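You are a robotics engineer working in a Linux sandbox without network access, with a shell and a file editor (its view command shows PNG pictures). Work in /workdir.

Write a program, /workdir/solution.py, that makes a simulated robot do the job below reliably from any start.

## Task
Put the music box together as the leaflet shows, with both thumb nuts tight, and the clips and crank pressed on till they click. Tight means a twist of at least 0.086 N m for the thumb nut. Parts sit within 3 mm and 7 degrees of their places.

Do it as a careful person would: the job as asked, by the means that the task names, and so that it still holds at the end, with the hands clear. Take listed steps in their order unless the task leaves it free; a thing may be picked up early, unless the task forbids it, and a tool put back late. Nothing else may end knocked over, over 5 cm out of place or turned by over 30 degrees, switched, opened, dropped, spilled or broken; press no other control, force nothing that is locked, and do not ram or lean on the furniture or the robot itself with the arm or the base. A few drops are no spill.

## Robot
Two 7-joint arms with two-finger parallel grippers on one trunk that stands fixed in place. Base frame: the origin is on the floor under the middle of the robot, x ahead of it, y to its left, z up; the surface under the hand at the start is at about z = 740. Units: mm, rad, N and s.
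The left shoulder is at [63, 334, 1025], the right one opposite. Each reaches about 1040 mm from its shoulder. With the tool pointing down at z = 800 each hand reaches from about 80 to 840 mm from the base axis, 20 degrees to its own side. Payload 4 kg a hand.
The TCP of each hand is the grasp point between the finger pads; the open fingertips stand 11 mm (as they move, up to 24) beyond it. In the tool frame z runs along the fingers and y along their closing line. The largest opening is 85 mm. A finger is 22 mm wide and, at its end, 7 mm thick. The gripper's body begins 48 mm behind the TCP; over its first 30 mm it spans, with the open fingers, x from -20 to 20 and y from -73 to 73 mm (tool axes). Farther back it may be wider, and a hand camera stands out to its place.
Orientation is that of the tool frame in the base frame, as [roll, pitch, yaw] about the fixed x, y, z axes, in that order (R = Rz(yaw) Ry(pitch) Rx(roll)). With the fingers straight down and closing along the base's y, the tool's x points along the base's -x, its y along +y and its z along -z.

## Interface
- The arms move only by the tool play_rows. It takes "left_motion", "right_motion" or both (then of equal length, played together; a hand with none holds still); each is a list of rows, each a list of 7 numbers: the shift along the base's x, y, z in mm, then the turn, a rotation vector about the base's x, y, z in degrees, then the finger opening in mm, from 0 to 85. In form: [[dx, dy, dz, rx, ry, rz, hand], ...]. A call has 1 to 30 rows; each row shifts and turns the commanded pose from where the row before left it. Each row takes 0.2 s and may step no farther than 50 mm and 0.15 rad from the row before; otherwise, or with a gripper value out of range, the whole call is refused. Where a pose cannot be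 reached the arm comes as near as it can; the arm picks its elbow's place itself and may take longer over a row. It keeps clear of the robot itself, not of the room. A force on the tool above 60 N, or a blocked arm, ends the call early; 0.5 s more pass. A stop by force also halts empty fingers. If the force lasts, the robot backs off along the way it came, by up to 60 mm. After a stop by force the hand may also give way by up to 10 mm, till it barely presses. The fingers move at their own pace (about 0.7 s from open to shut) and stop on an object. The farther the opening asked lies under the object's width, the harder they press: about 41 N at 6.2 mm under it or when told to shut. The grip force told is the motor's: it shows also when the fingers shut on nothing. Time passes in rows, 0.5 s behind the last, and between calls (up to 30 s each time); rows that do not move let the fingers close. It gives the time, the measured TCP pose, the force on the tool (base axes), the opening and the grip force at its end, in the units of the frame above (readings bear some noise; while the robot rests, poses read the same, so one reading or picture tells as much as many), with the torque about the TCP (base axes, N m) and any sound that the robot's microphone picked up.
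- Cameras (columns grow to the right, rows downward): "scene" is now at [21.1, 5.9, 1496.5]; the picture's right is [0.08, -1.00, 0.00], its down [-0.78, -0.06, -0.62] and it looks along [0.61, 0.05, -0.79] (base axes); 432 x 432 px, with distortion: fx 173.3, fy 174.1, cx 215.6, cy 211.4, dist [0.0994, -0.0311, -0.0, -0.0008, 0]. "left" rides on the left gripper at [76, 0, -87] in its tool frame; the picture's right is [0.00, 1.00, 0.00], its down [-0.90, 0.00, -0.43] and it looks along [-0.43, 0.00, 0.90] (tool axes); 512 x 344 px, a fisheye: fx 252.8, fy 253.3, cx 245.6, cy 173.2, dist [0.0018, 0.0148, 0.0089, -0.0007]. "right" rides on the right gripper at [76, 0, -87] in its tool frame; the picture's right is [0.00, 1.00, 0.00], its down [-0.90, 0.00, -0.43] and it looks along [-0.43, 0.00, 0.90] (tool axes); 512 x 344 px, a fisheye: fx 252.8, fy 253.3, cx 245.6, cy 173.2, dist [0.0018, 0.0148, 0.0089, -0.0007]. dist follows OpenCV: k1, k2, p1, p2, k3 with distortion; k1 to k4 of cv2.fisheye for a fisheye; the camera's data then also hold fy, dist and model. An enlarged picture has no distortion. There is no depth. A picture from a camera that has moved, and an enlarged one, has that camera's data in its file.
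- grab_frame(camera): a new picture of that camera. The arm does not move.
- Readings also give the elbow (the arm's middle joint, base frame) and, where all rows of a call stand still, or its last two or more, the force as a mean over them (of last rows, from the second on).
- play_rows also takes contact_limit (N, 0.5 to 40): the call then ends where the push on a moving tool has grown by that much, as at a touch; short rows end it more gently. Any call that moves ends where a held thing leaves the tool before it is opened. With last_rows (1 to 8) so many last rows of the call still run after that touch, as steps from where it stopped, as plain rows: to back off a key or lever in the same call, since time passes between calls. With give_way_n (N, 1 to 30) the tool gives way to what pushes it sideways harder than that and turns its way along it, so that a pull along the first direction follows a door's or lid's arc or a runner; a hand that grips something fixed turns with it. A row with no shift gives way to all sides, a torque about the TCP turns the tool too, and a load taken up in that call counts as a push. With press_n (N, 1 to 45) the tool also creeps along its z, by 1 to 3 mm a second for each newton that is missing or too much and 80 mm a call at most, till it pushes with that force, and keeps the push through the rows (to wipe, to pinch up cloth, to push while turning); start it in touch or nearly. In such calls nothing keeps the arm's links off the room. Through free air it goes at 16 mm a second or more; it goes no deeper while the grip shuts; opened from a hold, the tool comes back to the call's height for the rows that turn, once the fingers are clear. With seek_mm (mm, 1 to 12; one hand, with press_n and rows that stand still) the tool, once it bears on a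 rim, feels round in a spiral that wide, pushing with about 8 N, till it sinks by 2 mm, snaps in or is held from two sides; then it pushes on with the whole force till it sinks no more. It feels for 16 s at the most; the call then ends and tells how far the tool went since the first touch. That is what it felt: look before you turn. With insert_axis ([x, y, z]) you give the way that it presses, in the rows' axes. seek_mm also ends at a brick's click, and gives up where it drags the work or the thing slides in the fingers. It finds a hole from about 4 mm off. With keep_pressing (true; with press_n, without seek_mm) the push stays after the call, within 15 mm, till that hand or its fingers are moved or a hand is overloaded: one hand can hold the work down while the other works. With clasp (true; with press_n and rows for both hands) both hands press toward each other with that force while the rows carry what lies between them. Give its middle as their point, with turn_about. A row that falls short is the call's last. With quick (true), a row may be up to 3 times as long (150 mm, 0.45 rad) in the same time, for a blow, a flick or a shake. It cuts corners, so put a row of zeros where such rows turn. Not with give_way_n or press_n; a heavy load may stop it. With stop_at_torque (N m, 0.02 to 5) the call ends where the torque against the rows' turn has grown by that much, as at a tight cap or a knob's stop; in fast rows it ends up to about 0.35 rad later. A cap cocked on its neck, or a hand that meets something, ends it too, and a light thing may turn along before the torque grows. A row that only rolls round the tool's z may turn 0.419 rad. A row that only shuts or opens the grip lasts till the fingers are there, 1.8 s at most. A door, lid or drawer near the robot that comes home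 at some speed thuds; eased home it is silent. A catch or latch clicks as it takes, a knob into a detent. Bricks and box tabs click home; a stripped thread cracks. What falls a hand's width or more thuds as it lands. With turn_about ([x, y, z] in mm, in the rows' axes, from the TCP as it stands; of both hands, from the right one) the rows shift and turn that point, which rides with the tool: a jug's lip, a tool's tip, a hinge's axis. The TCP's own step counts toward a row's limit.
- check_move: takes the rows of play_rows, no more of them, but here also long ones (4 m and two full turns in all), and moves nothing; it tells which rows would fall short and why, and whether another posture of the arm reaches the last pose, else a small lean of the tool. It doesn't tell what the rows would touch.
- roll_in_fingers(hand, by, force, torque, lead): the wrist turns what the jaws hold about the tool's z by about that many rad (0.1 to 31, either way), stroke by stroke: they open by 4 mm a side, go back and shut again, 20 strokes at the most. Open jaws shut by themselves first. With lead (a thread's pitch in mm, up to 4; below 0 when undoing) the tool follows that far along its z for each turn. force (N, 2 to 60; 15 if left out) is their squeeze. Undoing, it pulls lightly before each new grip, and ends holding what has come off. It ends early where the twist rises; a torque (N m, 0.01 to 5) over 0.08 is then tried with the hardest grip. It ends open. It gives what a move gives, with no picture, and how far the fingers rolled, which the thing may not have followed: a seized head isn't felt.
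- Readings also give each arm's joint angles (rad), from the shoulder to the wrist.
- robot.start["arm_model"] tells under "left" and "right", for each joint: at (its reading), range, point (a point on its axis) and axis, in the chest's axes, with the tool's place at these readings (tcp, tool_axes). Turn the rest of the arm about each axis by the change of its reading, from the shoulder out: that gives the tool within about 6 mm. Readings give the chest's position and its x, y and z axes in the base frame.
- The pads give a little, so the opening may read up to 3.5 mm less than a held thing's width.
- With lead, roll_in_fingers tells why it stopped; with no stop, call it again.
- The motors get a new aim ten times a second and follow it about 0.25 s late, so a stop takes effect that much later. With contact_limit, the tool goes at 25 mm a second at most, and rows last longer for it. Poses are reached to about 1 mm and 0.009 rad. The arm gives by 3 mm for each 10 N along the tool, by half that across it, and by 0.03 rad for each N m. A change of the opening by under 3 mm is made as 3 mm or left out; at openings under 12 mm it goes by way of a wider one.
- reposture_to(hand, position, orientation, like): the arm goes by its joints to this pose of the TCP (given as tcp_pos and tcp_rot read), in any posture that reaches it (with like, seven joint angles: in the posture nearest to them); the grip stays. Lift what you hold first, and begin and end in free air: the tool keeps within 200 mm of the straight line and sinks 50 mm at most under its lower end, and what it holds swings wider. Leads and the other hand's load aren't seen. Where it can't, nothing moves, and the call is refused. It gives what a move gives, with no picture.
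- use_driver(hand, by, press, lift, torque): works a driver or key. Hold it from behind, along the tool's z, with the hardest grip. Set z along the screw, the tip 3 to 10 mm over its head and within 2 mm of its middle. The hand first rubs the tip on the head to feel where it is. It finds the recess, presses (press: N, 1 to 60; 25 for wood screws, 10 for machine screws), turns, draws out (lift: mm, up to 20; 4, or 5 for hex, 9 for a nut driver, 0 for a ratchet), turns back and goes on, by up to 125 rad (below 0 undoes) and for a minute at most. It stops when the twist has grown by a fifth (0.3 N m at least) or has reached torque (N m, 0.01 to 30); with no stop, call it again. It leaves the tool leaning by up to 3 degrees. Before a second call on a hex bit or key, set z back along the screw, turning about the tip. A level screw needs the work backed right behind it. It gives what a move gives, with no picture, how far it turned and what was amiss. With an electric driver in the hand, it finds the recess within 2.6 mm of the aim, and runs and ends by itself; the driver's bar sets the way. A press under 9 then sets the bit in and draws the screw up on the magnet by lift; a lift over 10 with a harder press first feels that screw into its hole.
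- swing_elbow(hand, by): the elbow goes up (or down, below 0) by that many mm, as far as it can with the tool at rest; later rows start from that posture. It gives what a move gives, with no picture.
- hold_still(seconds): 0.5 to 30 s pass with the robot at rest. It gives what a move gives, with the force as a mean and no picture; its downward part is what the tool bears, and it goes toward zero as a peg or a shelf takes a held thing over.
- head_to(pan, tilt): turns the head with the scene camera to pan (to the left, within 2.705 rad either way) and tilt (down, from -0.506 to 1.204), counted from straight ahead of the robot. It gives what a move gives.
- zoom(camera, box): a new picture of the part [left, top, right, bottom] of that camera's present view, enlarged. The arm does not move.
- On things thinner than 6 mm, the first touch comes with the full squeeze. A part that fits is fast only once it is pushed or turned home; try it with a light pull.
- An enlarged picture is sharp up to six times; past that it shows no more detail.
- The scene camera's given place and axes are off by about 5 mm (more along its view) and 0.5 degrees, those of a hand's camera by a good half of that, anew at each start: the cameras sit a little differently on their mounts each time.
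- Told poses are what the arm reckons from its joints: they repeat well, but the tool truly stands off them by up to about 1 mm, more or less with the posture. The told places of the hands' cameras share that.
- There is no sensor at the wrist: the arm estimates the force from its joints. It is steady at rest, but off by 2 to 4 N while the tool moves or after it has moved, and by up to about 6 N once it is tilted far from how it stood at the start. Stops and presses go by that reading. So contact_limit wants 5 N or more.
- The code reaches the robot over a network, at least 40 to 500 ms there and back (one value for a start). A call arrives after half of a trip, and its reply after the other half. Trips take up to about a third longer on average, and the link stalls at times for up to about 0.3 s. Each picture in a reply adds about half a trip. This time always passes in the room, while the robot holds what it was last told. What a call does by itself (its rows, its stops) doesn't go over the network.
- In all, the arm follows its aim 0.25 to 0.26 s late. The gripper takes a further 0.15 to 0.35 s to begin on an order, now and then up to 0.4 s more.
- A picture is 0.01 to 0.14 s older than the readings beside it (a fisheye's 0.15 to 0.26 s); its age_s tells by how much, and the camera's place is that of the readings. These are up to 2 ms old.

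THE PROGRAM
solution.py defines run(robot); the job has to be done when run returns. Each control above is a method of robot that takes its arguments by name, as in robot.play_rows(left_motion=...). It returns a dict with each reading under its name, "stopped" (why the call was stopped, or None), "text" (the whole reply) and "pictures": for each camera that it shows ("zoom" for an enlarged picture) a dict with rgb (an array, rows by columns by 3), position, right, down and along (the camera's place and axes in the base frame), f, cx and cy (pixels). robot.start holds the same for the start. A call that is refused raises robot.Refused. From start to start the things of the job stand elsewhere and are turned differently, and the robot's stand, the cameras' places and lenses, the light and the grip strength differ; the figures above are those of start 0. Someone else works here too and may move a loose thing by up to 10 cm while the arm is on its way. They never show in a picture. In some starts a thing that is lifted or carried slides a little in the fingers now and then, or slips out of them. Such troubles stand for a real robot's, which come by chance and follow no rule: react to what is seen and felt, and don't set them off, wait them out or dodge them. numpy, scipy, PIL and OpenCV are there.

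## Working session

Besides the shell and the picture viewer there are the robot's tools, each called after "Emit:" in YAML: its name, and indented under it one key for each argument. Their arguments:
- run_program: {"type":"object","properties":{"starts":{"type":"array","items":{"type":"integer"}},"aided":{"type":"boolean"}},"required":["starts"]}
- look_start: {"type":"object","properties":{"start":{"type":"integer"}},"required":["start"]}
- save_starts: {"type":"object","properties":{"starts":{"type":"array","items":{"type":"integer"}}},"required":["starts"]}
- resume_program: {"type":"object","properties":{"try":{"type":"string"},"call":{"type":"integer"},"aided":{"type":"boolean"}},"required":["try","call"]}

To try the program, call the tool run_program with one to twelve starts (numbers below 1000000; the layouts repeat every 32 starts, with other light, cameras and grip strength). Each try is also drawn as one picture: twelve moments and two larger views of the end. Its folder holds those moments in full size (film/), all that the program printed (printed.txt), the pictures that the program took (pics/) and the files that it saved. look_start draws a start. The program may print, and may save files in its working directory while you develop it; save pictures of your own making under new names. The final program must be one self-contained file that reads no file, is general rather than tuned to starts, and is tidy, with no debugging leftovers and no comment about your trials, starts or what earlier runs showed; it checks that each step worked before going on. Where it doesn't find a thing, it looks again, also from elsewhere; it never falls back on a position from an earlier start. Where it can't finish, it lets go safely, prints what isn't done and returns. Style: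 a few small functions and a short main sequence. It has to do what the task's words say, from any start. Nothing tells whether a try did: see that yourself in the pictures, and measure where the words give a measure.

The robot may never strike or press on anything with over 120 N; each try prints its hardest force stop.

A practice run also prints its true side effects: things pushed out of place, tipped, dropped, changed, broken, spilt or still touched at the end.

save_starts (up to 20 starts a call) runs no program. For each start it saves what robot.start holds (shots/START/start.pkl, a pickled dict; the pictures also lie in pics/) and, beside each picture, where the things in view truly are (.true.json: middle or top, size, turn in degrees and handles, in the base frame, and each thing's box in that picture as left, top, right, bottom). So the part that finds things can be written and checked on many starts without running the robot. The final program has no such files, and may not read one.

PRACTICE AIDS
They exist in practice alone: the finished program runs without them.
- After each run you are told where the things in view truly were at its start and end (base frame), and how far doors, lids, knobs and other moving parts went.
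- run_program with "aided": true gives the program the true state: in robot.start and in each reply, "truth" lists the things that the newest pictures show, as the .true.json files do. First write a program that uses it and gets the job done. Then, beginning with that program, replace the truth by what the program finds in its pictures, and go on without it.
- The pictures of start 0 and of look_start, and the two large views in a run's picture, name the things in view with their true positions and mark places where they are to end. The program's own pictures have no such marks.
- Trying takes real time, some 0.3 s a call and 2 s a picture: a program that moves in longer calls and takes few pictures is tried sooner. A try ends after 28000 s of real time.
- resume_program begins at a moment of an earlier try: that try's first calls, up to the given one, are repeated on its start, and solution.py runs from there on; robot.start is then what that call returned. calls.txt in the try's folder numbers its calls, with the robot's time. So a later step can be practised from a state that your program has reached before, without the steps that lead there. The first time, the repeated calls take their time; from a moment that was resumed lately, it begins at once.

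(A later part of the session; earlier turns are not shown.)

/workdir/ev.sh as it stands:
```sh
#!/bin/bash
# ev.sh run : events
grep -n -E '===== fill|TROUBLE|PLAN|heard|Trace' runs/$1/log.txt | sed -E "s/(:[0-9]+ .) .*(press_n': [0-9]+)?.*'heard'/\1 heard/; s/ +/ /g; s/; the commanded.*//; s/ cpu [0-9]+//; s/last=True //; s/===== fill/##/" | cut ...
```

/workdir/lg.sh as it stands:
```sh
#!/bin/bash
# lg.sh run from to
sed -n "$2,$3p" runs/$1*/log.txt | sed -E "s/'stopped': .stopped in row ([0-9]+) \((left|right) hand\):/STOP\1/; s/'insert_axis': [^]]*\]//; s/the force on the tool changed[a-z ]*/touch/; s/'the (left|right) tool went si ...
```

Emit:
run_program:
  starts: [0,2,7,10,14,1,4,5]
  aided: true

```text
start 0: the program ran to its end; ended at 1861 s after 581 calls; force stops 0; side effects: none; picture: runs/015_start0/film.png
truly, at the start (base frame, mm): pin cylinder middle [675.0, 388.0, 772.0], turned 5.0 degrees; comb block middle [500.0, 132.0, 758.0], turned 115.0 degrees; steel comb middle [500.0, 282.0, 759.0], turned -85.0 degrees; flywheel middle [460.0, -65.0, 767.0], turned -6.0 degrees; trinket drawer middle [503.0, -315.0, 764.0], turned -47.0 degrees; clear cover middle [715.0, -190.0, 789.0], turned 52.0 degrees; bearing clip middle [758.0, 312.0, 746.0], turned 167.0 degrees; bearing clip middle [499.0, 397.0, 754.0], turned 124.0 degrees; thumb nut middle [523.0, 479.0, 755.0], turned 147.0 degrees; thumb nut middle [426.0, 167.0, 752.0], turned -135.0 degrees; crank middle [581.0, -188.0, 763.0], turned 55.0 degrees; music box work board middle [600.0, 79.0, 758.0], turned -85.0 degrees; music box case middle [645.0, 83.0, 789.0], turned -85.0 degrees
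truly, at the end (base frame, mm): pin cylinder middle [677.0, 34.0, 818.0], turned -175.0 degrees; comb block middle [624.0, 55.0, 804.0], turned 95.0 degrees; steel comb middle [635.0, 56.0, 817.0], turned -85.0 degrees; flywheel middle [625.0, 133.0, 813.0], turned 13.0 degrees; trinket drawer middle [612.0, 63.0, 769.0], turned -85.0 degrees; clear cover middle [719.0, -191.0, 789.0], turned 52.0 degrees; bearing clip middle [680.0, 6.0, 825.0], turned -84.0 degrees; bearing clip middle [670.0, 117.0, 825.0], turned 92.0 degrees; thumb nut middle [621.0, 79.0, 827.0], turned 137.0 degrees; thumb nut middle [626.0, 31.0, 827.0], turned -33.0 degrees; crank middle [504.0, 56.0, 755.0], turned -83.0 degrees
Trying again: the trinket drawer does not go in.
Trying again: the right arm was stopped in row 3 (right hand): the held thing left the tool; the commanded pose is now the measured one.
Trying again: the case is not to be seen.
Trying again: the right arm does not get there.
Trying again: the case is not to be seen.
Trying again: the case is not to be seen.
Trying again: the case is not to be seen.
Stopped: the case is not to be seen. Not fitted: crank, clear cover.

start 2: the program ran to its end; ended at 1317 s after 415 calls; force stops 0; side effects: none; picture: runs/015_start2/film.png
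truly, at the start (base frame, mm): pin cylinder middle [762.0, 317.0, 772.0], turned -2.0 degrees; comb block middle [515.0, 311.0, 758.0], turned 60.0 degrees; steel comb middle [576.0, 232.0, 759.0], turned -92.0 degrees; flywheel middle [512.0, -3.0, 767.0], turned 22.0 degrees; trinket drawer middle [521.0, -332.0, 765.0], turned -136.0 degrees; clear cover middle [800.0, -330.0, 788.0], turned -63.0 degrees; bearing clip middle [528.0, 451.0, 751.0], turned 88.0 degrees; bearing clip middle [811.0, 239.0, 754.0], turned 55.0 degrees; thumb nut middle [579.0, 164.0, 755.0], turned 5.0 degrees; thumb nut middle [527.0, 109.0, 755.0], turned -81.0 degrees; crank middle [654.0, -260.0, 763.0], turned -5.0 degrees; music box case middle [697.0, 18.0, 789.0], turned -92.0 degrees; music box work board middle [652.0, 19.0, 758.0], turned -92.0 degrees
truly, at the end (base frame, mm): pin cylinder middle [717.0, -17.0, 818.0], turned 178.0 degrees; comb block middle [666.0, 10.0, 804.0], turned 87.0 degrees; steel comb middle [677.0, 10.0, 817.0], turned -92.0 degrees; flywheel middle [677.0, 87.0, 813.0], turned -84.0 degrees; trinket drawer middle [630.0, 19.0, 769.0], turned -92.0 degrees; clear cover middle [802.0, -331.0, 788.0], turned -63.0 degrees; bearing clip middle [720.0, 66.0, 825.0], turned 87.0 degrees; bearing clip middle [715.0, -46.0, 825.0], turned 86.0 degrees; thumb nut middle [665.0, -14.0, 827.0], turned -122.0 degrees; thumb nut middle [667.0, 34.0, 827.0], turned -91.0 degrees; crank middle [656.0, -261.0, 763.0], turned -5.0 degrees
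Trying again: the left arm was stopped in row 6 (left hand): the held thing left the tool; the commanded pose is now the measured one.
Trying again: the right arm was stopped in row 3 (right hand): the held thing left the tool; the commanded pose is now the measured one.
Trying again: no hand can get at the trinket drawer as it lies.
Trying again: no hand can get at the trinket drawer as it lies.
Trying again: no hand can get at the trinket drawer as it lies.
Trying again: no hand can get at the trinket drawer as it lies.
Trying again: no hand can get at the trinket drawer as it lies.
Stopped: no hand can get at the trinket drawer as it lies. Not fitted: trinket drawer, crank, clear cover.

start 7: the program ran to its end; ended at 1923 s after 736 calls; force stops 0; side effects: music cover on the floor; picture: runs/015_start7/film.png
truly, at the start (base frame, mm): pin cylinder middle [658.0, 246.0, 772.0], turned -5.0 degrees; comb block middle [396.0, 112.0, 758.0], turned 89.0 degrees; steel comb middle [468.0, 171.0, 759.0], turned -95.0 degrees; flywheel middle [475.0, -276.0, 767.0], turned -20.0 degrees; trinket drawer middle [447.0, -389.0, 767.0], turned -5.0 degrees; clear cover middle [649.0, -365.0, 789.0], turned 6.0 degrees; bearing clip middle [687.0, 26.0, 754.0], turned 49.0 degrees; bearing clip middle [601.0, 390.0, 748.0], turned 69.0 degrees; thumb nut middle [395.0, 379.0, 748.0], turned -164.0 degrees; thumb nut middle [408.0, 282.0, 755.0], turned 86.0 degrees; crank middle [517.0, -361.0, 763.0], turned -157.0 degrees; music box case middle [578.0, -49.0, 789.0], turned -95.0 degrees; music box work board middle [533.0, -46.0, 758.0], turned -95.0 degrees; music box leaflet middle [836.0, 7.0, 873.0], turned -100.0 degrees
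truly, at the end (base frame, mm): pin cylinder middle [597.0, -87.0, 818.0], turned -5.0 degrees; comb block middle [547.0, -56.0, 804.0], turned 85.0 degrees; steel comb middle [558.0, -58.0, 817.0], turned -96.0 degrees; flywheel middle [562.0, 19.0, 813.0], turned -126.0 degrees; trinket drawer middle [538.0, -48.0, 769.0], turned -95.0 degrees; clear cover middle [268.0, -79.0, 46.0], turned -106.0 degrees; bearing clip middle [604.0, -4.0, 825.0], turned 84.0 degrees; bearing clip middle [593.0, -116.0, 825.0], turned -95.0 degrees; thumb nut middle [544.0, -81.0, 827.0], turned -110.0 degrees; thumb nut middle [549.0, -33.0, 827.0], turned 144.0 degrees; crank middle [587.0, -186.0, 806.0], turned -5.0 degrees
Trying again: the steel comb is not in the fingers.
Trying again: the steel comb is not in the fingers.
Trying again: the steel comb is not in the fingers.
Trying again: the right arm does not get there.
Trying again: the right arm was stopped in row 15 (right hand): the held thing left the tool; the commanded pose is now the measured one.
Trying again: the clear cover is nowhere to be seen.
Trying again: the clear cover is nowhere to be seen.
Trying again: the clear cover is nowhere to be seen.
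Trying again: the clear cover is nowhere to be seen.
Trying again: the clear cover is nowhere to be seen.
Stopped: the clear cover is nowhere to be seen. Not fitted: clear cover.

start 10: the program ran to its end; ended at 1637 s after 548 calls; force stops 0; side effects: none; picture: runs/015_start10/film.png
truly, at the start (base frame, mm): pin cylinder middle [704.0, 227.0, 772.0], turned 3.0 degrees; comb block middle [482.0, -42.0, 758.0], turned -19.0 degrees; steel comb middle [526.0, 126.0, 759.0], turned -87.0 degrees; flywheel middle [515.0, -112.0, 767.0], turned -54.0 degrees; trinket drawer middle [533.0, -508.0, 761.0], turned -127.0 degrees; clear cover middle [690.0, -401.0, 789.0], turned 60.0 degrees; bearing clip middle [439.0, 142.0, 748.0], turned 11.0 degrees; bearing clip middle [525.0, 251.0, 754.0], turned -78.0 degrees; thumb nut middle [771.0, 91.0, 755.0], turned -9.0 degrees; thumb nut middle [507.0, 47.0, 755.0], turned 123.0 degrees; crank middle [528.0, -397.0, 763.0], turned 156.0 degrees; music box work board middle [621.0, -79.0, 758.0], turned -87.0 degrees; music box case middle [666.0, -77.0, 789.0], turned -87.0 degrees
truly, at the end (base frame, mm): pin cylinder middle [701.0, -117.0, 818.0], turned 2.0 degrees; comb block middle [649.0, -93.0, 804.0], turned -88.0 degrees; steel comb middle [660.0, -92.0, 817.0], turned -88.0 degrees; flywheel middle [654.0, -16.0, 813.0], turned 0.0 degrees; trinket drawer middle [613.0, -86.0, 769.0], turned -88.0 degrees; clear cover middle [698.0, -405.0, 789.0], turned 60.0 degrees; bearing clip middle [702.0, -145.0, 825.0], turned 93.0 degrees; bearing clip middle [698.0, -33.0, 825.0], turned 91.0 degrees; thumb nut middle [649.0, -117.0, 827.0], turned -150.0 degrees; thumb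 nut middle [648.0, -69.0, 827.0], turned 124.0 degrees; crank middle [536.0, -400.0, 763.0], turned 156.0 degrees
Trying again: the fingers missed the flywheel.
Trying again: the trinket drawer does not go in.
Trying again: the trinket drawer does not go in.
Trying again: the trinket drawer does not go in.
Trying again: the right arm was stopped in row 2 (right hand): the held thing left the tool; the commanded pose is now the measured one.
Trying again: no hand can get at the trinket drawer as it lies.
Trying again: no hand can get at the trinket drawer as it lies.
Stopped: no hand can get at the trinket drawer as it lies. Not fitted: trinket drawer, crank, clear cover.

start 14: the program ran to its end; ended at 984 s after 313 calls; force stops 0; side effects: none; picture: runs/015_start14/film.png
truly, at the start (base frame, mm): pin cylinder middle [710.0, 228.0, 772.0], turned -2.0 degrees; comb block middle [450.0, 192.0, 758.0], turned 88.0 degrees; steel comb middle [524.0, 143.0, 759.0], turned -92.0 degrees; flywheel middle [765.0, -284.0, 759.0], turned 50.0 degrees; trinket drawer middle [485.0, -437.0, 765.0], turned -173.0 degrees; clear cover middle [625.0, -424.0, 789.0], turned 99.0 degrees; bearing clip middle [483.0, 255.0, 754.0], turned 153.0 degrees; bearing clip middle [764.0, 329.0, 754.0], turned -42.0 degrees; thumb nut middle [630.0, 74.0, 755.0], turned -169.0 degrees; thumb nut middle [739.0, 101.0, 755.0], turned 101.0 degrees; crank middle [744.0, -348.0, 755.0], turned -95.0 degrees; music box case middle [646.0, -71.0, 789.0], turned -92.0 degrees; music box work board middle [601.0, -70.0, 758.0], turned -92.0 degrees
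truly, at the end (base frame, mm): pin cylinder middle [607.0, -85.0, 823.0], turned 5.0 degrees; comb block middle [450.0, 192.0, 758.0], turned 88.0 degrees; steel comb middle [524.0, 142.0, 759.0], turned -92.0 degrees; flywheel middle [765.0, -284.0, 759.0], turned 50.0 degrees; trinket drawer middle [485.0, -437.0, 765.0], turned -173.0 degrees; clear cover middle [624.0, -424.0, 789.0], turned 99.0 degrees; bearing clip middle [507.0, -173.0, 754.0], turned -155.0 degrees; bearing clip middle [606.0, -2.0, 836.0], turned 90.0 degrees; thumb nut middle [643.0, 48.0, 756.0], turned -173.0 degrees; thumb nut middle [739.0, 101.0, 755.0], turned 101.0 degrees; crank middle [745.0, -349.0, 754.0], turned -69.0 degrees
Trying again: the left arm does not get there.
Trying again: the left arm was stopped in row 6 (left hand): the held thing left the tool; the commanded pose is now the measured one.
Trying again: the case is not to be seen.
Trying again: the right arm was stopped in row 1 (right hand): the held thing left the tool; the commanded pose is now the measured one.
Trying again: the right arm was stopped in row 6 (right hand): the held thing left the tool; the commanded pose is now the measured one.
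Trying again: the bearing clip is no longer where it was.
Trying again: the case is not to be seen.
Stopped: the case is not to be seen. Not fitted: bearing clip, flywheel, comb block, steel comb, thumb nut, thumb nut, trinket drawer, crank, clear cover.

start 1: the program ran to its end; ended at 1807 s after 613 calls; force stops 0; side effects: none; picture: runs/015_start1/film.png
truly, at the start (base frame, mm): pin cylinder middle [670.0, 202.0, 772.0], turned 0.0 degrees; comb block middle [473.0, 290.0, 758.0], turned 126.0 degrees; steel comb middle [487.0, 110.0, 759.0], turned -90.0 degrees; flywheel middle [496.0, -252.0, 767.0], turned -117.0 degrees; trinket drawer middle [478.0, -497.0, 764.0], turned 28.0 degrees; clear cover middle [664.0, -464.0, 789.0], turned 97.0 degrees; bearing clip middle [738.0, -5.0, 752.0], turned 0.0 degrees; bearing clip middle [540.0, 43.0, 754.0], turned 16.0 degrees; thumb nut middle [535.0, 236.0, 755.0], turned -146.0 degrees; thumb nut middle [594.0, 36.0, 755.0], turned 89.0 degrees; crank middle [564.0, -408.0, 763.0], turned 47.0 degrees; music box case middle [617.0, -99.0, 789.0], turned -90.0 degrees; music box work board middle [572.0, -100.0, 758.0], turned -90.0 degrees
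truly, at the end (base frame, mm): pin cylinder middle [642.0, -132.0, 818.0], turned 174.0 degrees; comb block middle [593.0, -100.0, 804.0], turned -96.0 degrees; steel comb middle [604.0, -102.0, 817.0], turned -96.0 degrees; flywheel middle [609.0, -24.0, 813.0], turned -165.0 degrees; trinket drawer middle [584.0, -91.0, 769.0], turned -96.0 degrees; clear cover middle [627.0, -96.0, 828.0], turned -96.0 degrees; bearing clip middle [639.0, -159.0, 825.0], turned 91.0 degrees; bearing clip middle [651.0, -48.0, 825.0], turned 83.0 degrees; thumb nut middle [595.0, -76.0, 827.0], turned -131.0 degrees; thumb nut middle [590.0, -124.0, 827.0], turned -25.0 degrees; crank middle [631.0, -231.0, 806.0], turned -6.0 degrees
Trying again: the bearing clip is not in its seat.
Trying again: the left arm was stopped in row 9 (left hand): the held thing left the tool; the commanded pose is now the measured one.
Trying again: the clear cover does not go in.
Trying again: the clear cover does not go in.
The music box is put together.

start 4: the program ran to its end; ended at 1704 s after 569 calls; force stops 0; side effects: none; picture: runs/015_start4/film.png
truly, at the start (base frame, mm): pin cylinder middle [642.0, 200.0, 772.0], turned 0.0 degrees; comb block middle [448.0, -125.0, 758.0], turned -57.0 degrees; steel comb middle [459.0, 108.0, 759.0], turned -90.0 degrees; flywheel middle [497.0, -264.0, 767.0], turned 150.0 degrees; trinket drawer middle [471.0, -510.0, 763.0], turned 41.0 degrees; clear cover middle [620.0, -391.0, 789.0], turned -90.0 degrees; bearing clip middle [592.0, 82.0, 754.0], turned -145.0 degrees; bearing clip middle [398.0, 211.0, 754.0], turned -179.0 degrees; thumb nut middle [475.0, -3.0, 755.0], turned -67.0 degrees; thumb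 nut middle [397.0, -22.0, 755.0], turned -155.0 degrees; crank middle [540.0, -390.0, 763.0], turned -179.0 degrees; music box case middle [589.0, -102.0, 789.0], turned -90.0 degrees; music box work board middle [544.0, -102.0, 758.0], turned -90.0 degrees
truly, at the end (base frame, mm): pin cylinder middle [607.0, -136.0, 818.0], turned 178.0 degrees; comb block middle [556.0, -108.0, 804.0], turned -92.0 degrees; steel comb middle [566.0, -109.0, 817.0], turned -92.0 degrees; flywheel middle [566.0, -32.0, 813.0], turned -119.0 degrees; trinket drawer middle [545.0, -101.0, 769.0], turned -92.0 degrees; clear cover middle [590.0, -101.0, 828.0], turned -92.0 degrees; bearing clip middle [609.0, -53.0, 825.0], turned 88.0 degrees; bearing clip middle [605.0, -165.0, 825.0], turned -92.0 degrees; thumb nut middle [556.0, -85.0, 827.0], turned 8.0 degrees; thumb nut middle [554.0, -133.0, 827.0], turned -104.0 degrees; crank middle [602.0, -235.0, 806.0], turned -2.0 degrees
Trying again: the fingers missed the bearing clip.
Trying again: the bearing clip is not in its seat.
Trying again: the right arm was stopped in row 10 (right hand): the held thing left the tool; the commanded pose is now the measured one.
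Trying again: the case is not to be seen.
The music box is put together.

start 5: the program ran to its end; ended at 1659 s after 563 calls; force stops 0; side effects: none; picture: runs/015_start5/film.png
truly, at the start (base frame, mm): pin cylinder middle [639.0, 376.0, 772.0], turned 0.0 degrees; comb block middle [381.0, 75.0, 758.0], turned -165.0 degrees; steel comb middle [456.0, 284.0, 759.0], turned -90.0 degrees; flywheel middle [710.0, 167.0, 759.0], turned 126.0 degrees; trinket drawer middle [457.0, -299.0, 767.0], turned 100.0 degrees; clear cover middle [615.0, -297.0, 789.0], turned 115.0 degrees; bearing clip middle [564.0, 201.0, 754.0], turned -79.0 degrees; bearing clip middle [405.0, 219.0, 754.0], turned -153.0 degrees; thumb nut middle [552.0, 387.0, 755.0], turned 85.0 degrees; thumb nut middle [486.0, 354.0, 755.0], turned -109.0 degrees; crank middle [447.0, -201.0, 767.0], turned -90.0 degrees; music box case middle [585.0, 75.0, 789.0], turned -90.0 degrees; music box work board middle [540.0, 75.0, 758.0], turned -90.0 degrees
truly, at the end (base frame, mm): pin cylinder middle [610.0, 41.0, 818.0], turned 2.0 degrees; comb block middle [557.0, 65.0, 804.0], turned 91.0 degrees; steel comb middle [569.0, 65.0, 817.0], turned -89.0 degrees; flywheel middle [564.0, 142.0, 813.0], turned 112.0 degrees; trinket drawer middle [547.0, 73.0, 769.0], turned -89.0 degrees; clear cover middle [592.0, 73.0, 828.0], turned -89.0 degrees; bearing clip middle [611.0, 12.0, 825.0], turned -89.0 degrees; bearing clip middle [608.0, 124.0, 825.0], turned 90.0 degrees; thumb nut middle [557.0, 89.0, 827.0], turned 59.0 degrees; thumb nut middle [558.0, 41.0, 827.0], turned 138.0 degrees; crank middle [613.0, -59.0, 806.0], turned 2.0 degrees
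Trying again: the pin cylinder is no longer where it was.
Trying again: the bearing clip is not in its seat.
Trying again: the trinket drawer does not go in.
The music box is put together.
```

```bash
cd /workdir; for s in 0 2; do echo "#### $s"; ./ev.sh 015_start$s; done
```

```text
#### 0
95:## pin cylinder t 167.6
96:PLAN pin cylinder cost 0.64 left w31.4 from [ 55. 301. 24.] tilts 0 0 end [18. -6. 70.]
130:## bearing clip t 231.5
131:PLAN bearing clip cost 2.65 left w33.4 from [-121. 325. 5.] tilts 31 60 end [15. 49. 71.]
159:122 l heard: 'snap'}
163:## bearing clip t 326.9
164:PLAN bearing clip cost 5.68 left w33.4 last=False from [131. 219. -2.] tilts 14 15 end [ -41. -202. 6.]
188:PLAN bearing clip cost 2.31 right w33.4 from [ -46. -196. 6.] tilts 29 60 end [ 13. -64. 71.]
216:168 r heard: 'snap'}
220:## flywheel t 451.9
221:PLAN flywheel cost 0.04 left w22.0 from [-197. -132. 19.] tilts 0 0 end [-29. 72. 46.]
259:## comb block t 526.2
260:PLAN comb block cost 0.37 left w70 from [-141. 60. 10.] tilts 0 0 end [-39. -7. 56.]
294:## steel comb t 576.4
295:PLAN steel comb cost 0.16 left w70 from [-129. 210. 10.] tilts 1 0 end [-38. -6. 69.]
329:## thumb nut t 621.2
330:PLAN thumb nut cost 0.13 left w22 from [-89. 404. 8.] tilts 1 0 end [-37. 18. 85.]
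366:## thumb nut t 869.2
367:PLAN thumb nut cost 1.46 right w22 from [-211. 101. 5.] tilts 39 0 end [-40. -31. 86.]
406:## trinket drawer t 1107.9
407:PLAN trinket drawer cost 1.11 right w54 from [-175. -385. 16.] tilts 4 0 end [-104. 4. 10.]
452:TROUBLE the trinket drawer does not go in
473:PLAN trinket drawer cost 1.11 left w54 from [-139. -109. 14.] tilts 1 0 end [-104. 4. 10.]
525:## crank t 1362.0
526:PLAN crank cost 0.61 right w12.8 from [ -87. -264. 15.] tilts 31 30 end [ 17. -115. 70.]
562:TROUBLE the right arm was stopped in row 3 (right hand): the held thing left the tool
574:PLAN crank cost 0.16 right w12.8 from [ 18. -131. 56.] tilts 22 15 end [ 17. -113. 70.]
613:TROUBLE the case is not to be seen
630:TROUBLE the crank sits badly in the fingers
636:TROUBLE the right arm does not get there
643:TROUBLE the crank sits badly in the fingers
656:PLAN crank cost 4.18 right w16.0 from [-137. -7. 8.] tilts 12 45 end [ 17. -113. 70.]
673:TROUBLE the case is not to be seen
690:PLAN crank cost 3.58 right w16.0 from [-143. -16. 7.] tilts 12 45 end [ 17. -113. 70.]
706:TROUBLE the case is not to be seen
719:PLAN crank cost 3.62 right w16.0 from [-143. -17. 6.] tilts 12 45 end [ 17. -113. 70.]
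734:TROUBLE the case is not to be seen
747:PLAN crank cost 3.56 right w16.0 from [-142. -17. 6.] tilts 12 45 end [ 17. -113. 70.]
762:TROUBLE the case is not to be seen
#### 2
104:## pin cylinder t 217.5
105:PLAN pin cylinder cost 1.92 left w31.4 from [ 54. 303. 24.] tilts 41 30 end [18. -6. 70.]
137:## bearing clip t 269.7
138:PLAN bearing clip cost 1.38 left w33.4 from [-187. 427. 2.] tilts 7 60 end [18. 51. 71.]
164:135 l heard: 'snap'}
168:## bearing clip t 321.2
169:PLAN bearing clip cost 3.24 left w33.4 from [105. 226. 5.] tilts 46 45 end [ 17. -61. 71.]
196:160 l heard: 'snap'}
200:## flywheel t 374.2
201:PLAN flywheel cost 0.07 left w22.0 from [-185. -27. 19.] tilts 0 0 end [-27. 70. 46.]
233:## comb block t 427.1
234:PLAN comb block cost 0.81 left w70 from [-194. 287. 9.] tilts 0 0 end [-36. -9. 56.]
268:## steel comb t 484.0
269:PLAN steel comb cost 0.57 left w70 from [-130. 210. 9.] tilts 1 0 end [-34. -9. 69.]
302:## thumb nut t 532.3
303:PLAN thumb nut cost 0.45 left w22 from [-174. 85. 7.] tilts 1 0 end [-34. 16. 86.]
339:## thumb nut t 765.1
340:PLAN thumb nut cost 1.11 left w22 from [-124. 142. 7.] tilts 2 0 end [-34. -33. 86.]
352:TROUBLE the left arm was stopped in row 6 (left hand): the held thing left the tool
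363:PLAN thumb nut cost 5.69 left w22 last=False from [-137. 104. 12.] tilts 46 45 end [ -87. -238. 8.]
387:PLAN thumb nut cost 0.78 right w22 from [ -85. -238. 9.] tilts 1 0 end [-34. -33. 86.]
422:## trinket drawer t 1132.8
423:PLAN trinket drawer cost 1.07 right w54 from [-164. -355. 17.] tilts 4 0 end [-99. 0. 10.]
460:TROUBLE the right arm was stopped in row 3 (right hand): the held thing left the tool
471:TROUBLE no hand can get at the trinket drawer as it lies
476:TROUBLE no hand can get at the trinket drawer as it lies
481:TROUBLE no hand can get at the trinket drawer as it lies
486:TROUBLE no hand can get at the trinket drawer as it lies
491:TROUBLE no hand can get at the trinket drawer as it lies
496:TROUBLE no hand can get at the trinket drawer as it lies
```

```bash
cd /workdir && ./lg.sh 015_start0 417 524 170
```

```text
 TRUTH trinket drawer [-81. 4. 119.] {'yaw': -86.0, 'tilt': 0}
329 r n17 d[ 59.97 401.42 73.24] -> [-91.32 4.32 126.96] F[-0.3 -0.2 -1.7] g54.0/40 
 d100 match drawer 0.71 at [-80.72 3.96 119.24] moved [ 0.25 -0.33 -0.4 ] [-0.35 0.11 0.03]
 d101 match case 0.82 at [-4.59 2.28 43.34] moved [0.95 0.12 0.84] [-0.06 0.05 -0.04]
 TRUTH trinket drawer [-126. 4. 21.] {'yaw': -87.0, 'tilt': 1}
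332 r n9 d[-45.5 -3.29 -97.19] -> [-136.96 4.44 28.86] F[-0.1 -1.3 -1.1] g54.0/40 
333 l n3 -> [-276.05 501.54 289.89] F[-0.6 -0.9 1.2] g0.0/33 
334 l n20 d[ 325.32 -414.94 -173.18] -> [ 13.72 61.59 115.59] F[-3.7 -0.4 2.1] g0.0/33 
335 l n6 d[ 0.82 0.06 -9.88] -> [ 13.87 62.18 110.19] F[-2.6 -0.5 4. ] g0.0/31 {cl: 7} {STOP6 touch'}
336 l n4 d[ 0.72 -0.54 -4.48] -> [ 14.36 62.04 110.19] F[-2.9 -0.2 4. ] g0.0/30 {cl: 7} {STOP4 touch'}
337 l n7 -> [ 14.47 62.23 109.39] F[-14.8 5.3 40.1] g0.0/31 {'press_n': 40, , 'keep_pressing': True} 
 d102 match drawer 0.73 at [-127.03 4.03 22.04] moved [ 0.3 -0.24 -0.25] [-0.03 -0.19 0.11]
 d103 match case 0.99 at [-5.01 1.69 43.47] moved [-0.38 -0.55 0.97] [-0.15 -0.2 0.1 ]
 TRUTH trinket drawer [-117. 3. 22.] {'yaw': -86.0, 'tilt': 0}
340 r n3 d[9.41 0.29 0.75] -> [-127.55 4.17 30.16] F[ 0.1 -0.7 -1. ] g54.0/40 
 d104 match drawer 0.66 at [-117.73 3.05 21.09] moved [-0.6 -1.14 -1.91] [ 0.14 1.77 -0.13]
 d105 match case 0.97 at [-4.99 1.58 42.53] moved [-0.14 0. 0.03] [-0.01 0. -0.11]
343 r n2 d[-0.07 0.39 0.77] -> [-127.35 4.15 30.76] F[-0.9 -0.5 -1.1] g54.0/40 
344 r n22 d[38.66 2.76 0.17] -> [-125.65 4.12 30.26] F[-2. -0.2 -1.1] g54.0/41 {cl: 7} {STOP5 touch'}
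 TRUTH trinket drawer [-113. 5. 29.] {'yaw': -87.0, 'tilt': 6}
345 r n7 -> [-122.74 5.28 35.16] F[-9.3 -3.5 -4.4] g54.0/40 {'press_n': 10, , 'seek_mm': 2.5} {went: [2.4, 1.0, 4.6]}
346 r n7 -> [-121.83 5.41 36.16] F[-7.4 -5. -7.1] g54.0/40 {'press_n': 10, , 'seek_mm': 2.5} {went: [1.0, 0.3, 0.8]}
 TRUTH comb block [-36. -6. 56.] {'yaw': 93.0, 'tilt': 0}
 TRUTH bearing clip [ 15. -62. 77.] {'yaw': -86.0, 'tilt': 0}
 TRUTH thumb nut [-37. -30. 79.] {'yaw': -35.0, 'tilt': 0}
347 r n7 -> [-120.76 3.72 34.06] F[-9.4 -1.7 1.6] g54.0/39 {'press_n': 14, , 'seek_mm': 2.5} {went: [1.1, -1.6, -2.0]}
 TRUTH steel comb [-24. -7. 69.] {'yaw': -87.0, 'tilt': 0}
 TRUTH flywheel [-25. 71. 65.] {'yaw': 7.0, 'tilt': 0}
 TRUTH bearing clip [18. 50. 77.] {'yaw': 90.0, 'tilt': 0}
 TRUTH thumb nut [-35. 17. 79.] {'yaw': 135.0, 'tilt': 0}
348 r n7 -> [-119.88 4.75 36.96] F[-8. 0.8 -5.8] g54.0/40 {'press_n': 18, , 'seek_mm': 2.5} {went: [0.8, 1.1, 3.0]}
 TRUTH trinket drawer [-115. 2. 36.] {'yaw': -87.0, 'tilt': 9}
349 r n4 d[-10.68 -0.65 0. ] -> [-124.56 2.62 42.46] F[ 0.8 -0.7 -1.7] g54.0/40 
 TRUTH trinket drawer [-122. 4. 30.] {'yaw': -87.0, 'tilt': 8}
350 r n4 d[-6.18 1.85 -5.5 ] -> [-130.71 4.73 36.26] F[-0.1 -0.1 -1.5] g54.0/40 
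TROUBLE the trinket drawer does not go in
351 l n5 d[-0. 0. 30.] -> [ 14.65 61.92 114.09] F[-3.6 -0.7 2.3] g0.0/33 
352 l n5 d[ 3.9 -0.5 25.1] -> [ 19.39 61.03 138.69] F[-2.7 0.7 2.2] g0.0/33 
353 l n6 d[-12.17 149.51 80. ] -> [ 18.49 211.4 218.89] F[-1.4 -1. 2.7] g0.0/33 
354 l repo n1 d[0 0 0] -> [-276.76 501.5 289.59] F[-1.3 0.4 -0.5] g0.0/33 
 TRUTH trinket drawer [-122. 3. 61.] {'yaw': -87.0, 'tilt': 8}
355 r n14 d[ 0.04 -0.68 29.99] -> [-131.09 3.86 66.86] F[-1.2 0.1 -1.5] g54.0/40 {cl: 15} 
 TRUTH trinket drawer [-140. -110. 46.] {'yaw': -86.0, 'tilt': 8}
356 r n7 d[ -9.38 -113.55 -14.36] -> [-149.75 -109.3 52.46] F[-0.4 0. -0.9] g54.0/40 
 d106 match drawer 0.70 at [-141.18 -109.16 46.52] moved [-1.08 0.64 2.44] [ 0.31 -8.72 -0.14]
 TRUTH trinket drawer [-139. -110. 33.] {'yaw': -85.0, 'tilt': 0}
358 r n3 d[ 2.25 0.37 -11.7 ] -> [-147. -108.82 40.36] F[ 0.5 -0.1 -0.9] g54.0/39 
 TRUTH trinket drawer [-139. -110. 15.] {'yaw': -85.0, 'tilt': 0}
359 r n11 d[ -0.45 -0.33 -21.6 ] -> [-147.28 -108.5 22.36] F[-0.6 -1.1 -0.2] g54.0/40 {cl: 7} {STOP10 touch'}
360 r n4 d[-0.15 -0.63 -3.6 ] -> [-147.28 -108.5 22.36] F[-2.2 -2.1 4.9] g54.0/40 {cl: 7} 
361 r n3 -> [-147.39 -108.69 22.36] F[-0.2 -1.3 -0.6] g60.8/0 
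362 r n14 d[ 0. -0.01 30. ] -> [-146.93 -109.13 48.86] F[ 0.4 0.4 -1.6] g60.8/0 {cl: 15} 
363 r n7 d[ 12.27 34.97 106.96] -> [-132.23 -75.31 155.96] F[ 0.2 0.3 -1.6] g60.8/0 
364 r n3 -> [-132.24 -75.41 155.86] F[ 0.1 0.3 -1.5] g84.7/0 
366 r n6 d[ 20.28 -81.21 -6.11] -> [-118.3 -157.92 149.76] F[ 0. 0.4 -1.6] g84.7/0 
 d107 recognise drawer 0.82 at [-138.57 -109.22 13.57] moved [ 1.22 -0.82 -2.19] [0.41 1.4 0.14]
PLAN trinket drawer cost 1.11 left w54 last=True from [-139. -109. 14.] tilts 1 0 end [-104. 4. 10.] cpu 0
368 r n19 d[-211. -475.1 141.3] -> [-367.91 -615.13 289.86] F[-0.4 0.5 -0.8] g84.7/0 
369 r repo n1 d[0 0 0] -> [-367.61 -613.85 290.66] F[ 0.4 -0.3 -1.5] g84.7/0 
370 l n23 d[ 176.2 -598.41 -222.29] -> [-149.65 -108.92 67.09] F[-1.6 -1.3 1.1] g0.0/33 
371 l n3 -> [-149.63 -108.72 67.29] F[-1.6 -1.2 1.2] g68.0/0 
 d108 match drawer 0.83 at [-138.6 -110.48 13.47] moved [-0.02 -1.26 -0.11] [-0.58 0.12 -0.02]
373 l n2 d[ 0.46 -1.44 -15.18] -> [-149.17 -110.46 52.59] F[-1.8 -0.9 0. ] g68.0/0 
374 l n15 d[ -0.11 -0. -30.48] -> [-149.06 -110.27 22.49] F[-1.5 -2. 1.4] g68.0/0 {cl: 7} 
375 l n3 -> [-148.96 -110.38 22.79] F[-1.6 -2.2 1.3] g54.0/40 
376 l n14 d[-0.02 0.26 30. ] -> [-149.08 -110.57 52.49] F[-1.6 0.6 -0.3] g54.0/40 {cl: 15} 
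 d109 match drawer 0.75 at [-139.04 -110.75 42.89] moved [-0.31 -0.08 -0.26] [-0.08 -0.1 0.13]
378 l n11 d[ 49.68 118.4 75.95] -> [-89.42 3.66 128.49] F[-3.1 -0.2 1.1] g54.0/40 
 d110 match drawer 0.71 at [-79.19 3.06 119.23] moved [ 0.24 -0.36 0.09] [-0.09 -0.02 0.04]
 d111 match case 0.79 at [ 0.05 -0.7 43.02] moved [ 5.05 -2.28 0.52] [ 0.13 0.09 -0.28]
381 l n9 d[-42.35 -4.2 -96.7 ] -> [-132.82 2.88 31.29] F[-1.2 -1.1 2. ] g54.0/40 
382 r n3 -> [-367.61 -613.85 290.66] F[-0.3 -0.7 -1.3] g0.0/33 
383 r n24 d[ 338.45 575.68 -172.07] -> [ 16.45 -68.08 119.16] F[-1.6 -0.2 -0.7] g0.0/33 
 TRUTH trinket drawer [-123. 3. 23.] {'yaw': -87.0, 'tilt': 0}
384 r n7 d[ 0.05 0.48 -11.57] -> [ 17.06 -68.03 112.26] F[-3.2 -1.2 5.2] g0.0/31 {cl: 7} 
385 r n7 -> [ 16.94 -68.22 111.66] F[-15.6 -10. 40.5] g0.0/31 {'press_n': 40, , 'keep_pressing': True} 
 d112 match drawer 0.74 at [-123.23 2.29 23.21] moved [0.22 0.03 0.01] [ 0.03 -0.16 -0.07]
 d113 match case 0.99 at [-0.48 -0.59 42.56] moved [-0.46 0.01 0.06] [0.01 0. 0.07]
 TRUTH trinket drawer [-112. 3. 22.] {'yaw': -87.0, 'tilt': 0}
388 l n3 d[10.1 0.72 -0.54] -> [-121.93 2.4 31.09] F[-1.5 -0.2 -0.9] g54.0/40 
 d114 match drawer 0.63 at [-111.81 1.98 22.02] moved [ 0.09 -0.06 0.16] [-0.15 -0.15 -0.05]
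 d115 match case 0.82 at [-0.88 -0.58 41.98] moved [-0.39 0.01 -0.52] [ 0.04 -0.04 -0.01]
391 l n2 d[-1.94 -0. 0.04] -> [-124.03 2.47 31.59] F[-1.3 -0.2 -0.8] g54.0/41 
 TRUTH trinket drawer [-73. 2. 22.] {'yaw': -87.0, 'tilt': 1}
392 l n22 d[39.09 2.3 -0.43] -> [-83.25 1.76 30.99] F[-1.3 1.6 1.2] g54.0/40 {cl: 7} 
393 l n3 -> [-83.97 1.52 31.69] F[-1.7 -0.6 1.7] g61.2/0 
394 l n15 d[-0. 0.02 30. ] -> [-83.72 0.99 61.29] F[-0.8 -1.2 0.3] g61.2/0 {cl: 15} 
 TRUTH pin cylinder [ 17. -33. 70.] {'yaw': 4.0, 'tilt': 90}
 TRUTH music box work board [-42. -0. 10.] {'yaw': -85.0, 'tilt': 0}
395 l n3 -> [-84.37 1.55 60.89] F[-1.4 -1.2 0.4] g0.0/33 
396 l n11 d[-56.63 -3.68 -20.71] -> [-141.27 2.67 40.29] F[-1.5 0.1 2.6] g0.0/33 
 TRUTH trinket drawer [-44. 2. 21.] {'yaw': -87.0, 'tilt': 0}
 TRUTH clear cover [ 51. -279. 41.] {'yaw': 52.0, 'tilt': 0}
397 l n20 d[44.51 2.33 -0.11] -> [-102.08 0.98 39.89] F[-4. -0.9 0.4] g0.0/32 {cl: 7} {STOP19 touch'}
398 l n5 d[5.31 0.83 0.29] -> [-101.89 0.87 39.89] F[-4.3 -0.1 0.4] g0.0/31 {cl: 7} {STOP4 touch'}
399 l n7 -> [-101.11 0.5 39.79] F[-12.2 -0.7 2.8] g0.0/31 {'press_n': 12, } 
400 l n7 -> [-101.42 0.43 40.09] F[-5. -1.5 0.4] g0.0/31 {'press_n': 4, } 
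401 l n5 d[-19.97 -1.13 -0. ] -> [-120.52 1.18 39.99] F[-0.5 -1.1 0.6] g0.0/33 
402 r n5 d[-0. -0. 30.] -> [ 18.09 -67.71 112.06] F[0.9 1.4 2.9] g0.0/31 
403 r n5 d[ 0.5 0.6 29.4] -> [ 16.75 -66.9 138.36] F[-1. 0.4 -1. ] g0.0/33 
404 r n2 d[ 1.9 -0.1 3.1] -> [ 18.8 -67.57 141.06] F[-0.8 -0.4 0.2] g0.0/33 
405 r n6 d[ 12.2 -149.5 80. ] -> [ 19.09 -217.79 221.36] F[-0.8 -0.3 -1.2] g0.0/32 
406 r repo n1 d[0 0 0] -> [-367.13 -614.19 290.86] F[-0.5 -1. -0.9] g0.0/33 
407 l n15 d[ 77.8 4.02 120. ] -> [-42.75 -1.14 159.39] F[-1.7 -0.9 -0.8] g0.0/33 
408 l n3 -> [-42.26 -1.18 159.89] F[-0.6 -1.4 0.2] g84.7/0 
410 l n6 d[-81.26 -19.65 -6.46] -> [-125.26 -13.89 152.99] F[-0.2 -1.4 0.8] g84.7/0 
 d116 match case 0.79 at [ 1. 0.58 42.2 ] moved [ 1.85 1.13 -0.3 ] [-0.27 -0.24 0.26]
 d117 match drawer 0.80 at [-42.78 0.98 21.66] moved [ 0.07 -0.4 -0.4 ] [-0.2 0.35 0.02]
```

```bash
cd /workdir && ./lg.sh 015_start0 536 660 170 | grep -v -E "TRUTH (comb|steel|thumb|fly|bearing|pin|music)"
```

```text
420 r n15 d[ 0.05 0.08 30. ] -> [ -78.15 -267.15 62.46] F[-0.4 -0.8 -0.8] g12.7/41 {cl: 15} 
 d119 match crank 0.94 at [ -82.75 -263.61 44.98] moved [0.33 0.05 0.6 ] [ 0.3 -0.06 1.37]
 TRUTH crank [ 17. -135. 124.] {'yaw': 4.0, 'tilt': 90}
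422 r n15 d[ 85.07 121.71 66.22] -> [ 16.56 -152.87 128.16] F[-0.3 -0.4 -1.3] g12.7/41 
 d120 match crank 0.93 at [ 16.85 -134.35 123.6 ] moved [ 0.19 0.32 -1.03] [-0.57 0.02 0.69]
 d121 match case 0.96 at [ 0.92 2.79 42.97] moved [-0.27 2.41 0.47] [ 0.14 -0.04 0. ]
425 r swin n1 d[0 0 0] -> [ 16.55 -152.97 128.16] F[-1.4 -0.7 -1.8] g12.7/40 {'by': 38.09590381158728} 
 TRUTH crank [ 16. -153. 59.] {'yaw': 3.0, 'tilt': 91}
426 r n6 d[ 0.68 -19.33 -66.27] -> [ 15.57 -171.15 62.46] F[-1.9 -0.1 -0.6] g12.7/41 
427 l n3 -> [-276.16 501.45 289.99] F[-1.9 -0.9 -0.7] g0.0/33 
428 l n20 d[ 331.33 -418.88 -171.4 ] -> [ 20.32 57.64 117.69] F[-3.3 -0.5 2.5] g0.0/33 
429 l n7 d[ -0.17 -0.58 -10.1 ] -> [ 20.51 57.53 111.49] F[-3.9 0.8 6.7] g0.0/31 {cl: 7} 
430 l n7 -> [ 20.15 57.96 110.89] F[-16.5 5.9 40.6] g0.0/31 {'press_n': 40, , 'keep_pressing': True} 
 d122 match crank 0.95 at [ 15.45 -153.04 58.5 ] moved [ 0.44 0.18 -0.49] [-0.18 -0.77 -0.56]
 d123 match case 0.93 at [ 0.89 2.85 42.83] moved [-0.06 -0.05 0.33] [-0. -0.04 -0.03]
 TRUTH crank [ 17. -146. 58.] {'yaw': 4.0, 'tilt': 91}
433 r n3 d[ 0.63 8.2 -0.76] -> [ 16.86 -163.93 61.96] F[-1.5 -0.7 -0.1] g12.7/41 
 d124 match crank 0.94 at [ 17.18 -145.58 57.45] moved [ 0.34 0.09 -0.32] [-0.09 -0.27 0.07]
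 d125 match case 0.93 at [ 1.01 2.47 42.78] moved [ 0.09 -0.37 0.28] [-0.02 -0.05 -0.03]
436 r n2 d[-0.94 0.12 0.46] -> [ 16.24 -164.08 62.36] F[-1.1 -0.8 -0.3] g12.7/41 
 TRUTH crank [ 16. -132. 58.] {'yaw': 3.0, 'tilt': 91}
437 r n10 d[-1.18 14.29 0.06] -> [ 16.31 -149.74 62.06] F[-1.1 -3.4 -0.9] g12.7/41 {cl: 7} 
438 r n3 -> [ 16.58 -148.86 61.76] F[-1.8 0.3 -0.8] g19.6/0 
439 r n14 d[ 0.77 0.04 29.99] -> [ 17.65 -149.35 91.86] F[-1.2 0.3 -0.6] g19.6/0 {cl: 15} 
440 r n3 -> [ 17.89 -150.07 92.96] F[-2. -1.2 0.6] g0.0/30 
441 r n5 d[-1.25 -4.94 -5.18] -> [ 16.69 -151.28 122.96] F[-1.6 0. -0.3] g0.0/34 {STOP3 the held thing left the tool; the commanded '}
TROUBLE the right arm was stopped in row 3 (right hand): the held thing left the tool; the commanded pose is now the measured one
442 l n5 d[-0. 0. 30.] -> [ 19.87 56.98 114.49] F[-2.1 0.6 1.5] g0.0/33 
443 l n5 d[ 1.4 0.4 26.4] -> [ 21.52 57.54 140.99] F[-1.9 0.2 1.7] g0.0/33 
444 l n6 d[-12.17 149.51 80. ] -> [ 21.66 207.23 220.99] F[-2.7 0.3 2.8] g0.0/33 
445 l repo n1 d[0 0 0] -> [-276.37 501.37 289.29] F[-1.4 -1.9 0.1] g0.0/33 
446 r n14 d[ 0.74 0.04 29.99] -> [ 17.67 -151.56 153.36] F[-0.4 -0.1 -0.7] g0.0/33 {cl: 15} 
447 r n8 d[-68.94 0.81 31.02] -> [ -50.41 -144.8 184.16] F[-0.1 -0.4 -0.4] g0.0/33 
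448 r n3 -> [ -50.31 -144.81 183.86] F[ 0. -0.4 -0.3] g84.7/0 
450 r n6 d[75.75 30.15 17.45] -> [ 26.55 -121.38 201.06] F[-1.7 -1. -0.8] g84.7/0 
 d126 recognise crank 0.84 at [ 18.02 -130.89 56.28] moved [ 1.57 0.6 -1.44] [ 6.89 -0.47 0.83]
PLAN crank cost 0.16 right w12.8 last=True from [ 18. -131. 56.] tilts 22 15 end [ 17. -113. 70.] cpu 3
452 r n3 -> [ 26.43 -121.67 201.56] F[-1. -1. -1.2] g26.8/0 
453 r n29 d[ -6.89 -23.93 -96.52] -> [ 17.69 -143.93 104.96] F[-1. -0.6 0.5] g26.8/0 
 d127 match crank 0.88 at [ 16.92 -131.26 56.12] moved [-1.1 -0.37 -0.16] [-0.65 0.2 0.46]
455 r n2 d[ -0.75 -1.42 -14.92] -> [ 16.99 -145.08 89.96] F[-0.2 -0.9 -1. ] g26.8/0 
456 r n14 d[ -0.1 -0.22 -29.92] -> [ 16.39 -145.03 59.96] F[-0.6 -0.4 0.1] g26.8/0 {cl: 7} 
457 r n3 -> [ 16.39 -145.13 60.16] F[-0.8 -0.5 0.3] g12.7/41 
 TRUTH trinket drawer [-42. 5. 30.] {'yaw': -86.0, 'tilt': 6}
 TRUTH crank [ 18. -127. 84.] {'yaw': 4.0, 'tilt': 78}
458 r n14 d[-0.16 -0.01 30. ] -> [ 16.3 -144.92 89.46] F[-0.8 1.8 -8.9] g12.7/41 {cl: 15} 
 d128 match crank 0.56 at [ 16.93 -131.53 82.32] moved [ 0.09 -0.45 -3. ] [21.59 2.37 1.31]
 d129 match crank 0.63 at [ 17.3 -138.9 86.16] moved [ 0.46 -7.81 0.84] [30.52 2.86 0.99]
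 TRUTH trinket drawer [-33. -10. 30.] {'yaw': -81.0, 'tilt': 5}
 TRUTH crank [ 26. -133. 102.] {'yaw': -155.0, 'tilt': 78}
460 r n10 d[-2.12 9.08 41.74] -> [ 14.05 -135.61 131.26] F[-4.3 -0.9 -7.8] g13.7/41 
461 r n2 d[ 0.88 -0.02 -0.06] -> [ 14.5 -135.04 131.76] F[-4.4 -0.7 -7.6] g13.7/41 
 d130 match crank 0.43 at [ 15.45 -135.4 121.76] moved [-0.46 -3.55 -3.94] [20.97 -0.95 2.79]
 d131 match crank 0.59 at [ 15.93 -134.55 119.38] moved [ 0.01 -2.71 -6.33] [19.97 -7.98 -6.71]
 d132 match case 0.14 at [ 0.98 1.7 42.25] moved [-0.07 -0.76 -0.25] [-0. -0.01 0.03]
 d133 match case 0.38 at [30.97 -7.48 44.01] moved [29.92 -9.94 1.51] [-0.06 -0.47 -1.36]
 d134 match case 0.15 at [-0.24 2.04 42.48] moved [-1.29 -0.42 -0.02] [ 0.01 -0. 0.99]
TROUBLE the case is not to be seen
 TRUTH trinket drawer [-35. -17. 21.] {'yaw': -85.0, 'tilt': 0}
 TRUTH crank [ 23. -139. 127.] {'yaw': -166.0, 'tilt': 63}
464 r n14 d[-1.72 -0.11 29.95] -> [ 15.32 -136.01 162.46] F[-0.4 -0.8 -0.1] g12.7/42 {cl: 15} 
 TRUTH crank [-152. -12. 30.] {'yaw': 14.0, 'tilt': 63}
465 r n27 d[-167.2 108.41 -95.85] -> [-143.59 -14.19 65.86] F[-1.4 0.6 -0.3] g12.7/40 
 d135 match crank 0.33 at [-144.78 -14.6 54.23] moved [0.28 0.14 0.47] [-1.02 -0.11 -1.7 ]
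 d136 match crank 0.45 at [-142.79 -16.16 56.56] moved [ 2.27 -1.42 2.8 ] [4.1 3.85 2.32]
TROUBLE the crank sits badly in the fingers
 TRUTH crank [-151. -12. 25.] {'yaw': 14.0, 'tilt': 64}
467 r n2 d[ 1.1 -0.09 -9.25] -> [-142.11 -13.2 60.26] F[-0.8 -0.3 6.3] g12.7/41 
468 r n2 d[-0.3 -1.19 -3.65] -> [-141.51 -13.25 59.66] F[ 0.1 1.1 10.2] g12.7/41 
469 r n2 d[-0.9 -1.19 -3.05] -> [-140.02 -13.37 58.96] F[ 0.4 3.3 12.7] g12.7/41 
470 r n2 d[-2.4 -1.19 -2.35] -> [-140.23 -13.56 58.96] F[ 3.5 4.2 14.4] g12.7/40 
TROUBLE the right arm does not get there
 TRUTH crank [-154. -18. 42.] {'yaw': 17.0, 'tilt': 65}
471 r n14 d[ 2. 0.08 29.93] -> [-143.84 -18.38 76.46] F[-1. 0.6 -1.2] g12.7/41 {cl: 15} 
 TRUTH crank [-153. -14. 33.] {'yaw': 16.0, 'tilt': 65}
472 r n4 d[ 1.17 4.21 -9.82] -> [-143.1 -14.33 67.06] F[-1.5 -0.9 -0.8] g12.7/41 
 d137 match crank 0.36 at [-143.85 -15.64 55.91] moved [ 0.92 -0.6 0.92] [-4.27 -4.23 5.29]
 d138 match crank 0.44 at [-144.14 -14.19 60.07] moved [0.63 0.85 5.07] [-5.62 -4.21 4.49]
TROUBLE the crank sits badly in the fingers
474 r n2 d[ 0.77 0.11 -10.42] -> [-141.73 -14.64 58.06] F[-0.9 -0.1 2.6] g12.7/41 
475 r n12 d[ -0.63 0.31 -23.42] -> [-137.33 -12.39 53.96] F[-0.8 0. -0.4] g12.7/41 {cl: 7} {STOP6 touch'}
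476 r n11 d[ -4.83 -2.29 -19.32] -> [-137.1 -12.01 53.66] F[-1.1 -0.3 -1.4] g12.7/40 {cl: 7} {STOP5 touch'}
 TRUTH crank [-138. -5. 7.] {'yaw': -177.0, 'tilt': 90}
477 r n3 -> [-137.07 -12.91 53.86] F[-1.5 0.1 -0.7] g19.2/0 
478 r n15 d[ 2.3 0.05 29.91] -> [-135.61 -12.23 83.16] F[-0.6 0.2 -0.5] g19.2/0 {cl: 15} 
479 r n23 d[-181.9 -618.9 207.9] -> [-366.87 -613.41 290.76] F[-0.4 -0.5 -0.9] g19.2/0 
480 r repo n1 d[0 0 0] -> [-367.05 -614.4 291.36] F[ 0.8 -0.6 -1. ] g19.2/0 
481 l n18 d[ 190.31 -451.47 -116.65] -> [-123.16 35.31 171.89] F[-1.4 -0.7 -0.2] g0.0/33 
482 l n3 -> [-123.25 35.51 172.09] F[-1.6 -0.8 -0.1] g84.7/0 
484 l n6 d[ -6.8 -83.07 6.56] -> [-136.78 -46.96 178.79] F[-1.9 -1.3 2.1] g84.7/0 
 d139 recognise crank 0.88 at [-136.53 -6.69 7.51] moved [ 2.03 5.93 -34.05] [ 5.93 -94.86 21.5 ]
PLAN crank cost 4.18 right w16.0 last=True from [-137. -7. 8.] tilts 12 45 end [ 17. -113. 70.] cpu 20
486 l repo n1 d[0 0 0] -> [-276.38 501.17 289.49] F[-1.5 -0.5 1.5] g84.7/0 
487 r n23 d[ 154.64 602.78 -217.91] -> [-164.66 -26.41 72.96] F[-1.2 -2.1 0.6] g19.2/0 
488 r n3 -> [-164.67 -26.51 73.06] F[-1.2 -2.1 0.5] g23.2/0 
 d140 match crank 0.94 at [-137.6 -4.54 7.03] moved [-1.07 2.15 -0.49] [-0.38 0.39 0.06]
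```

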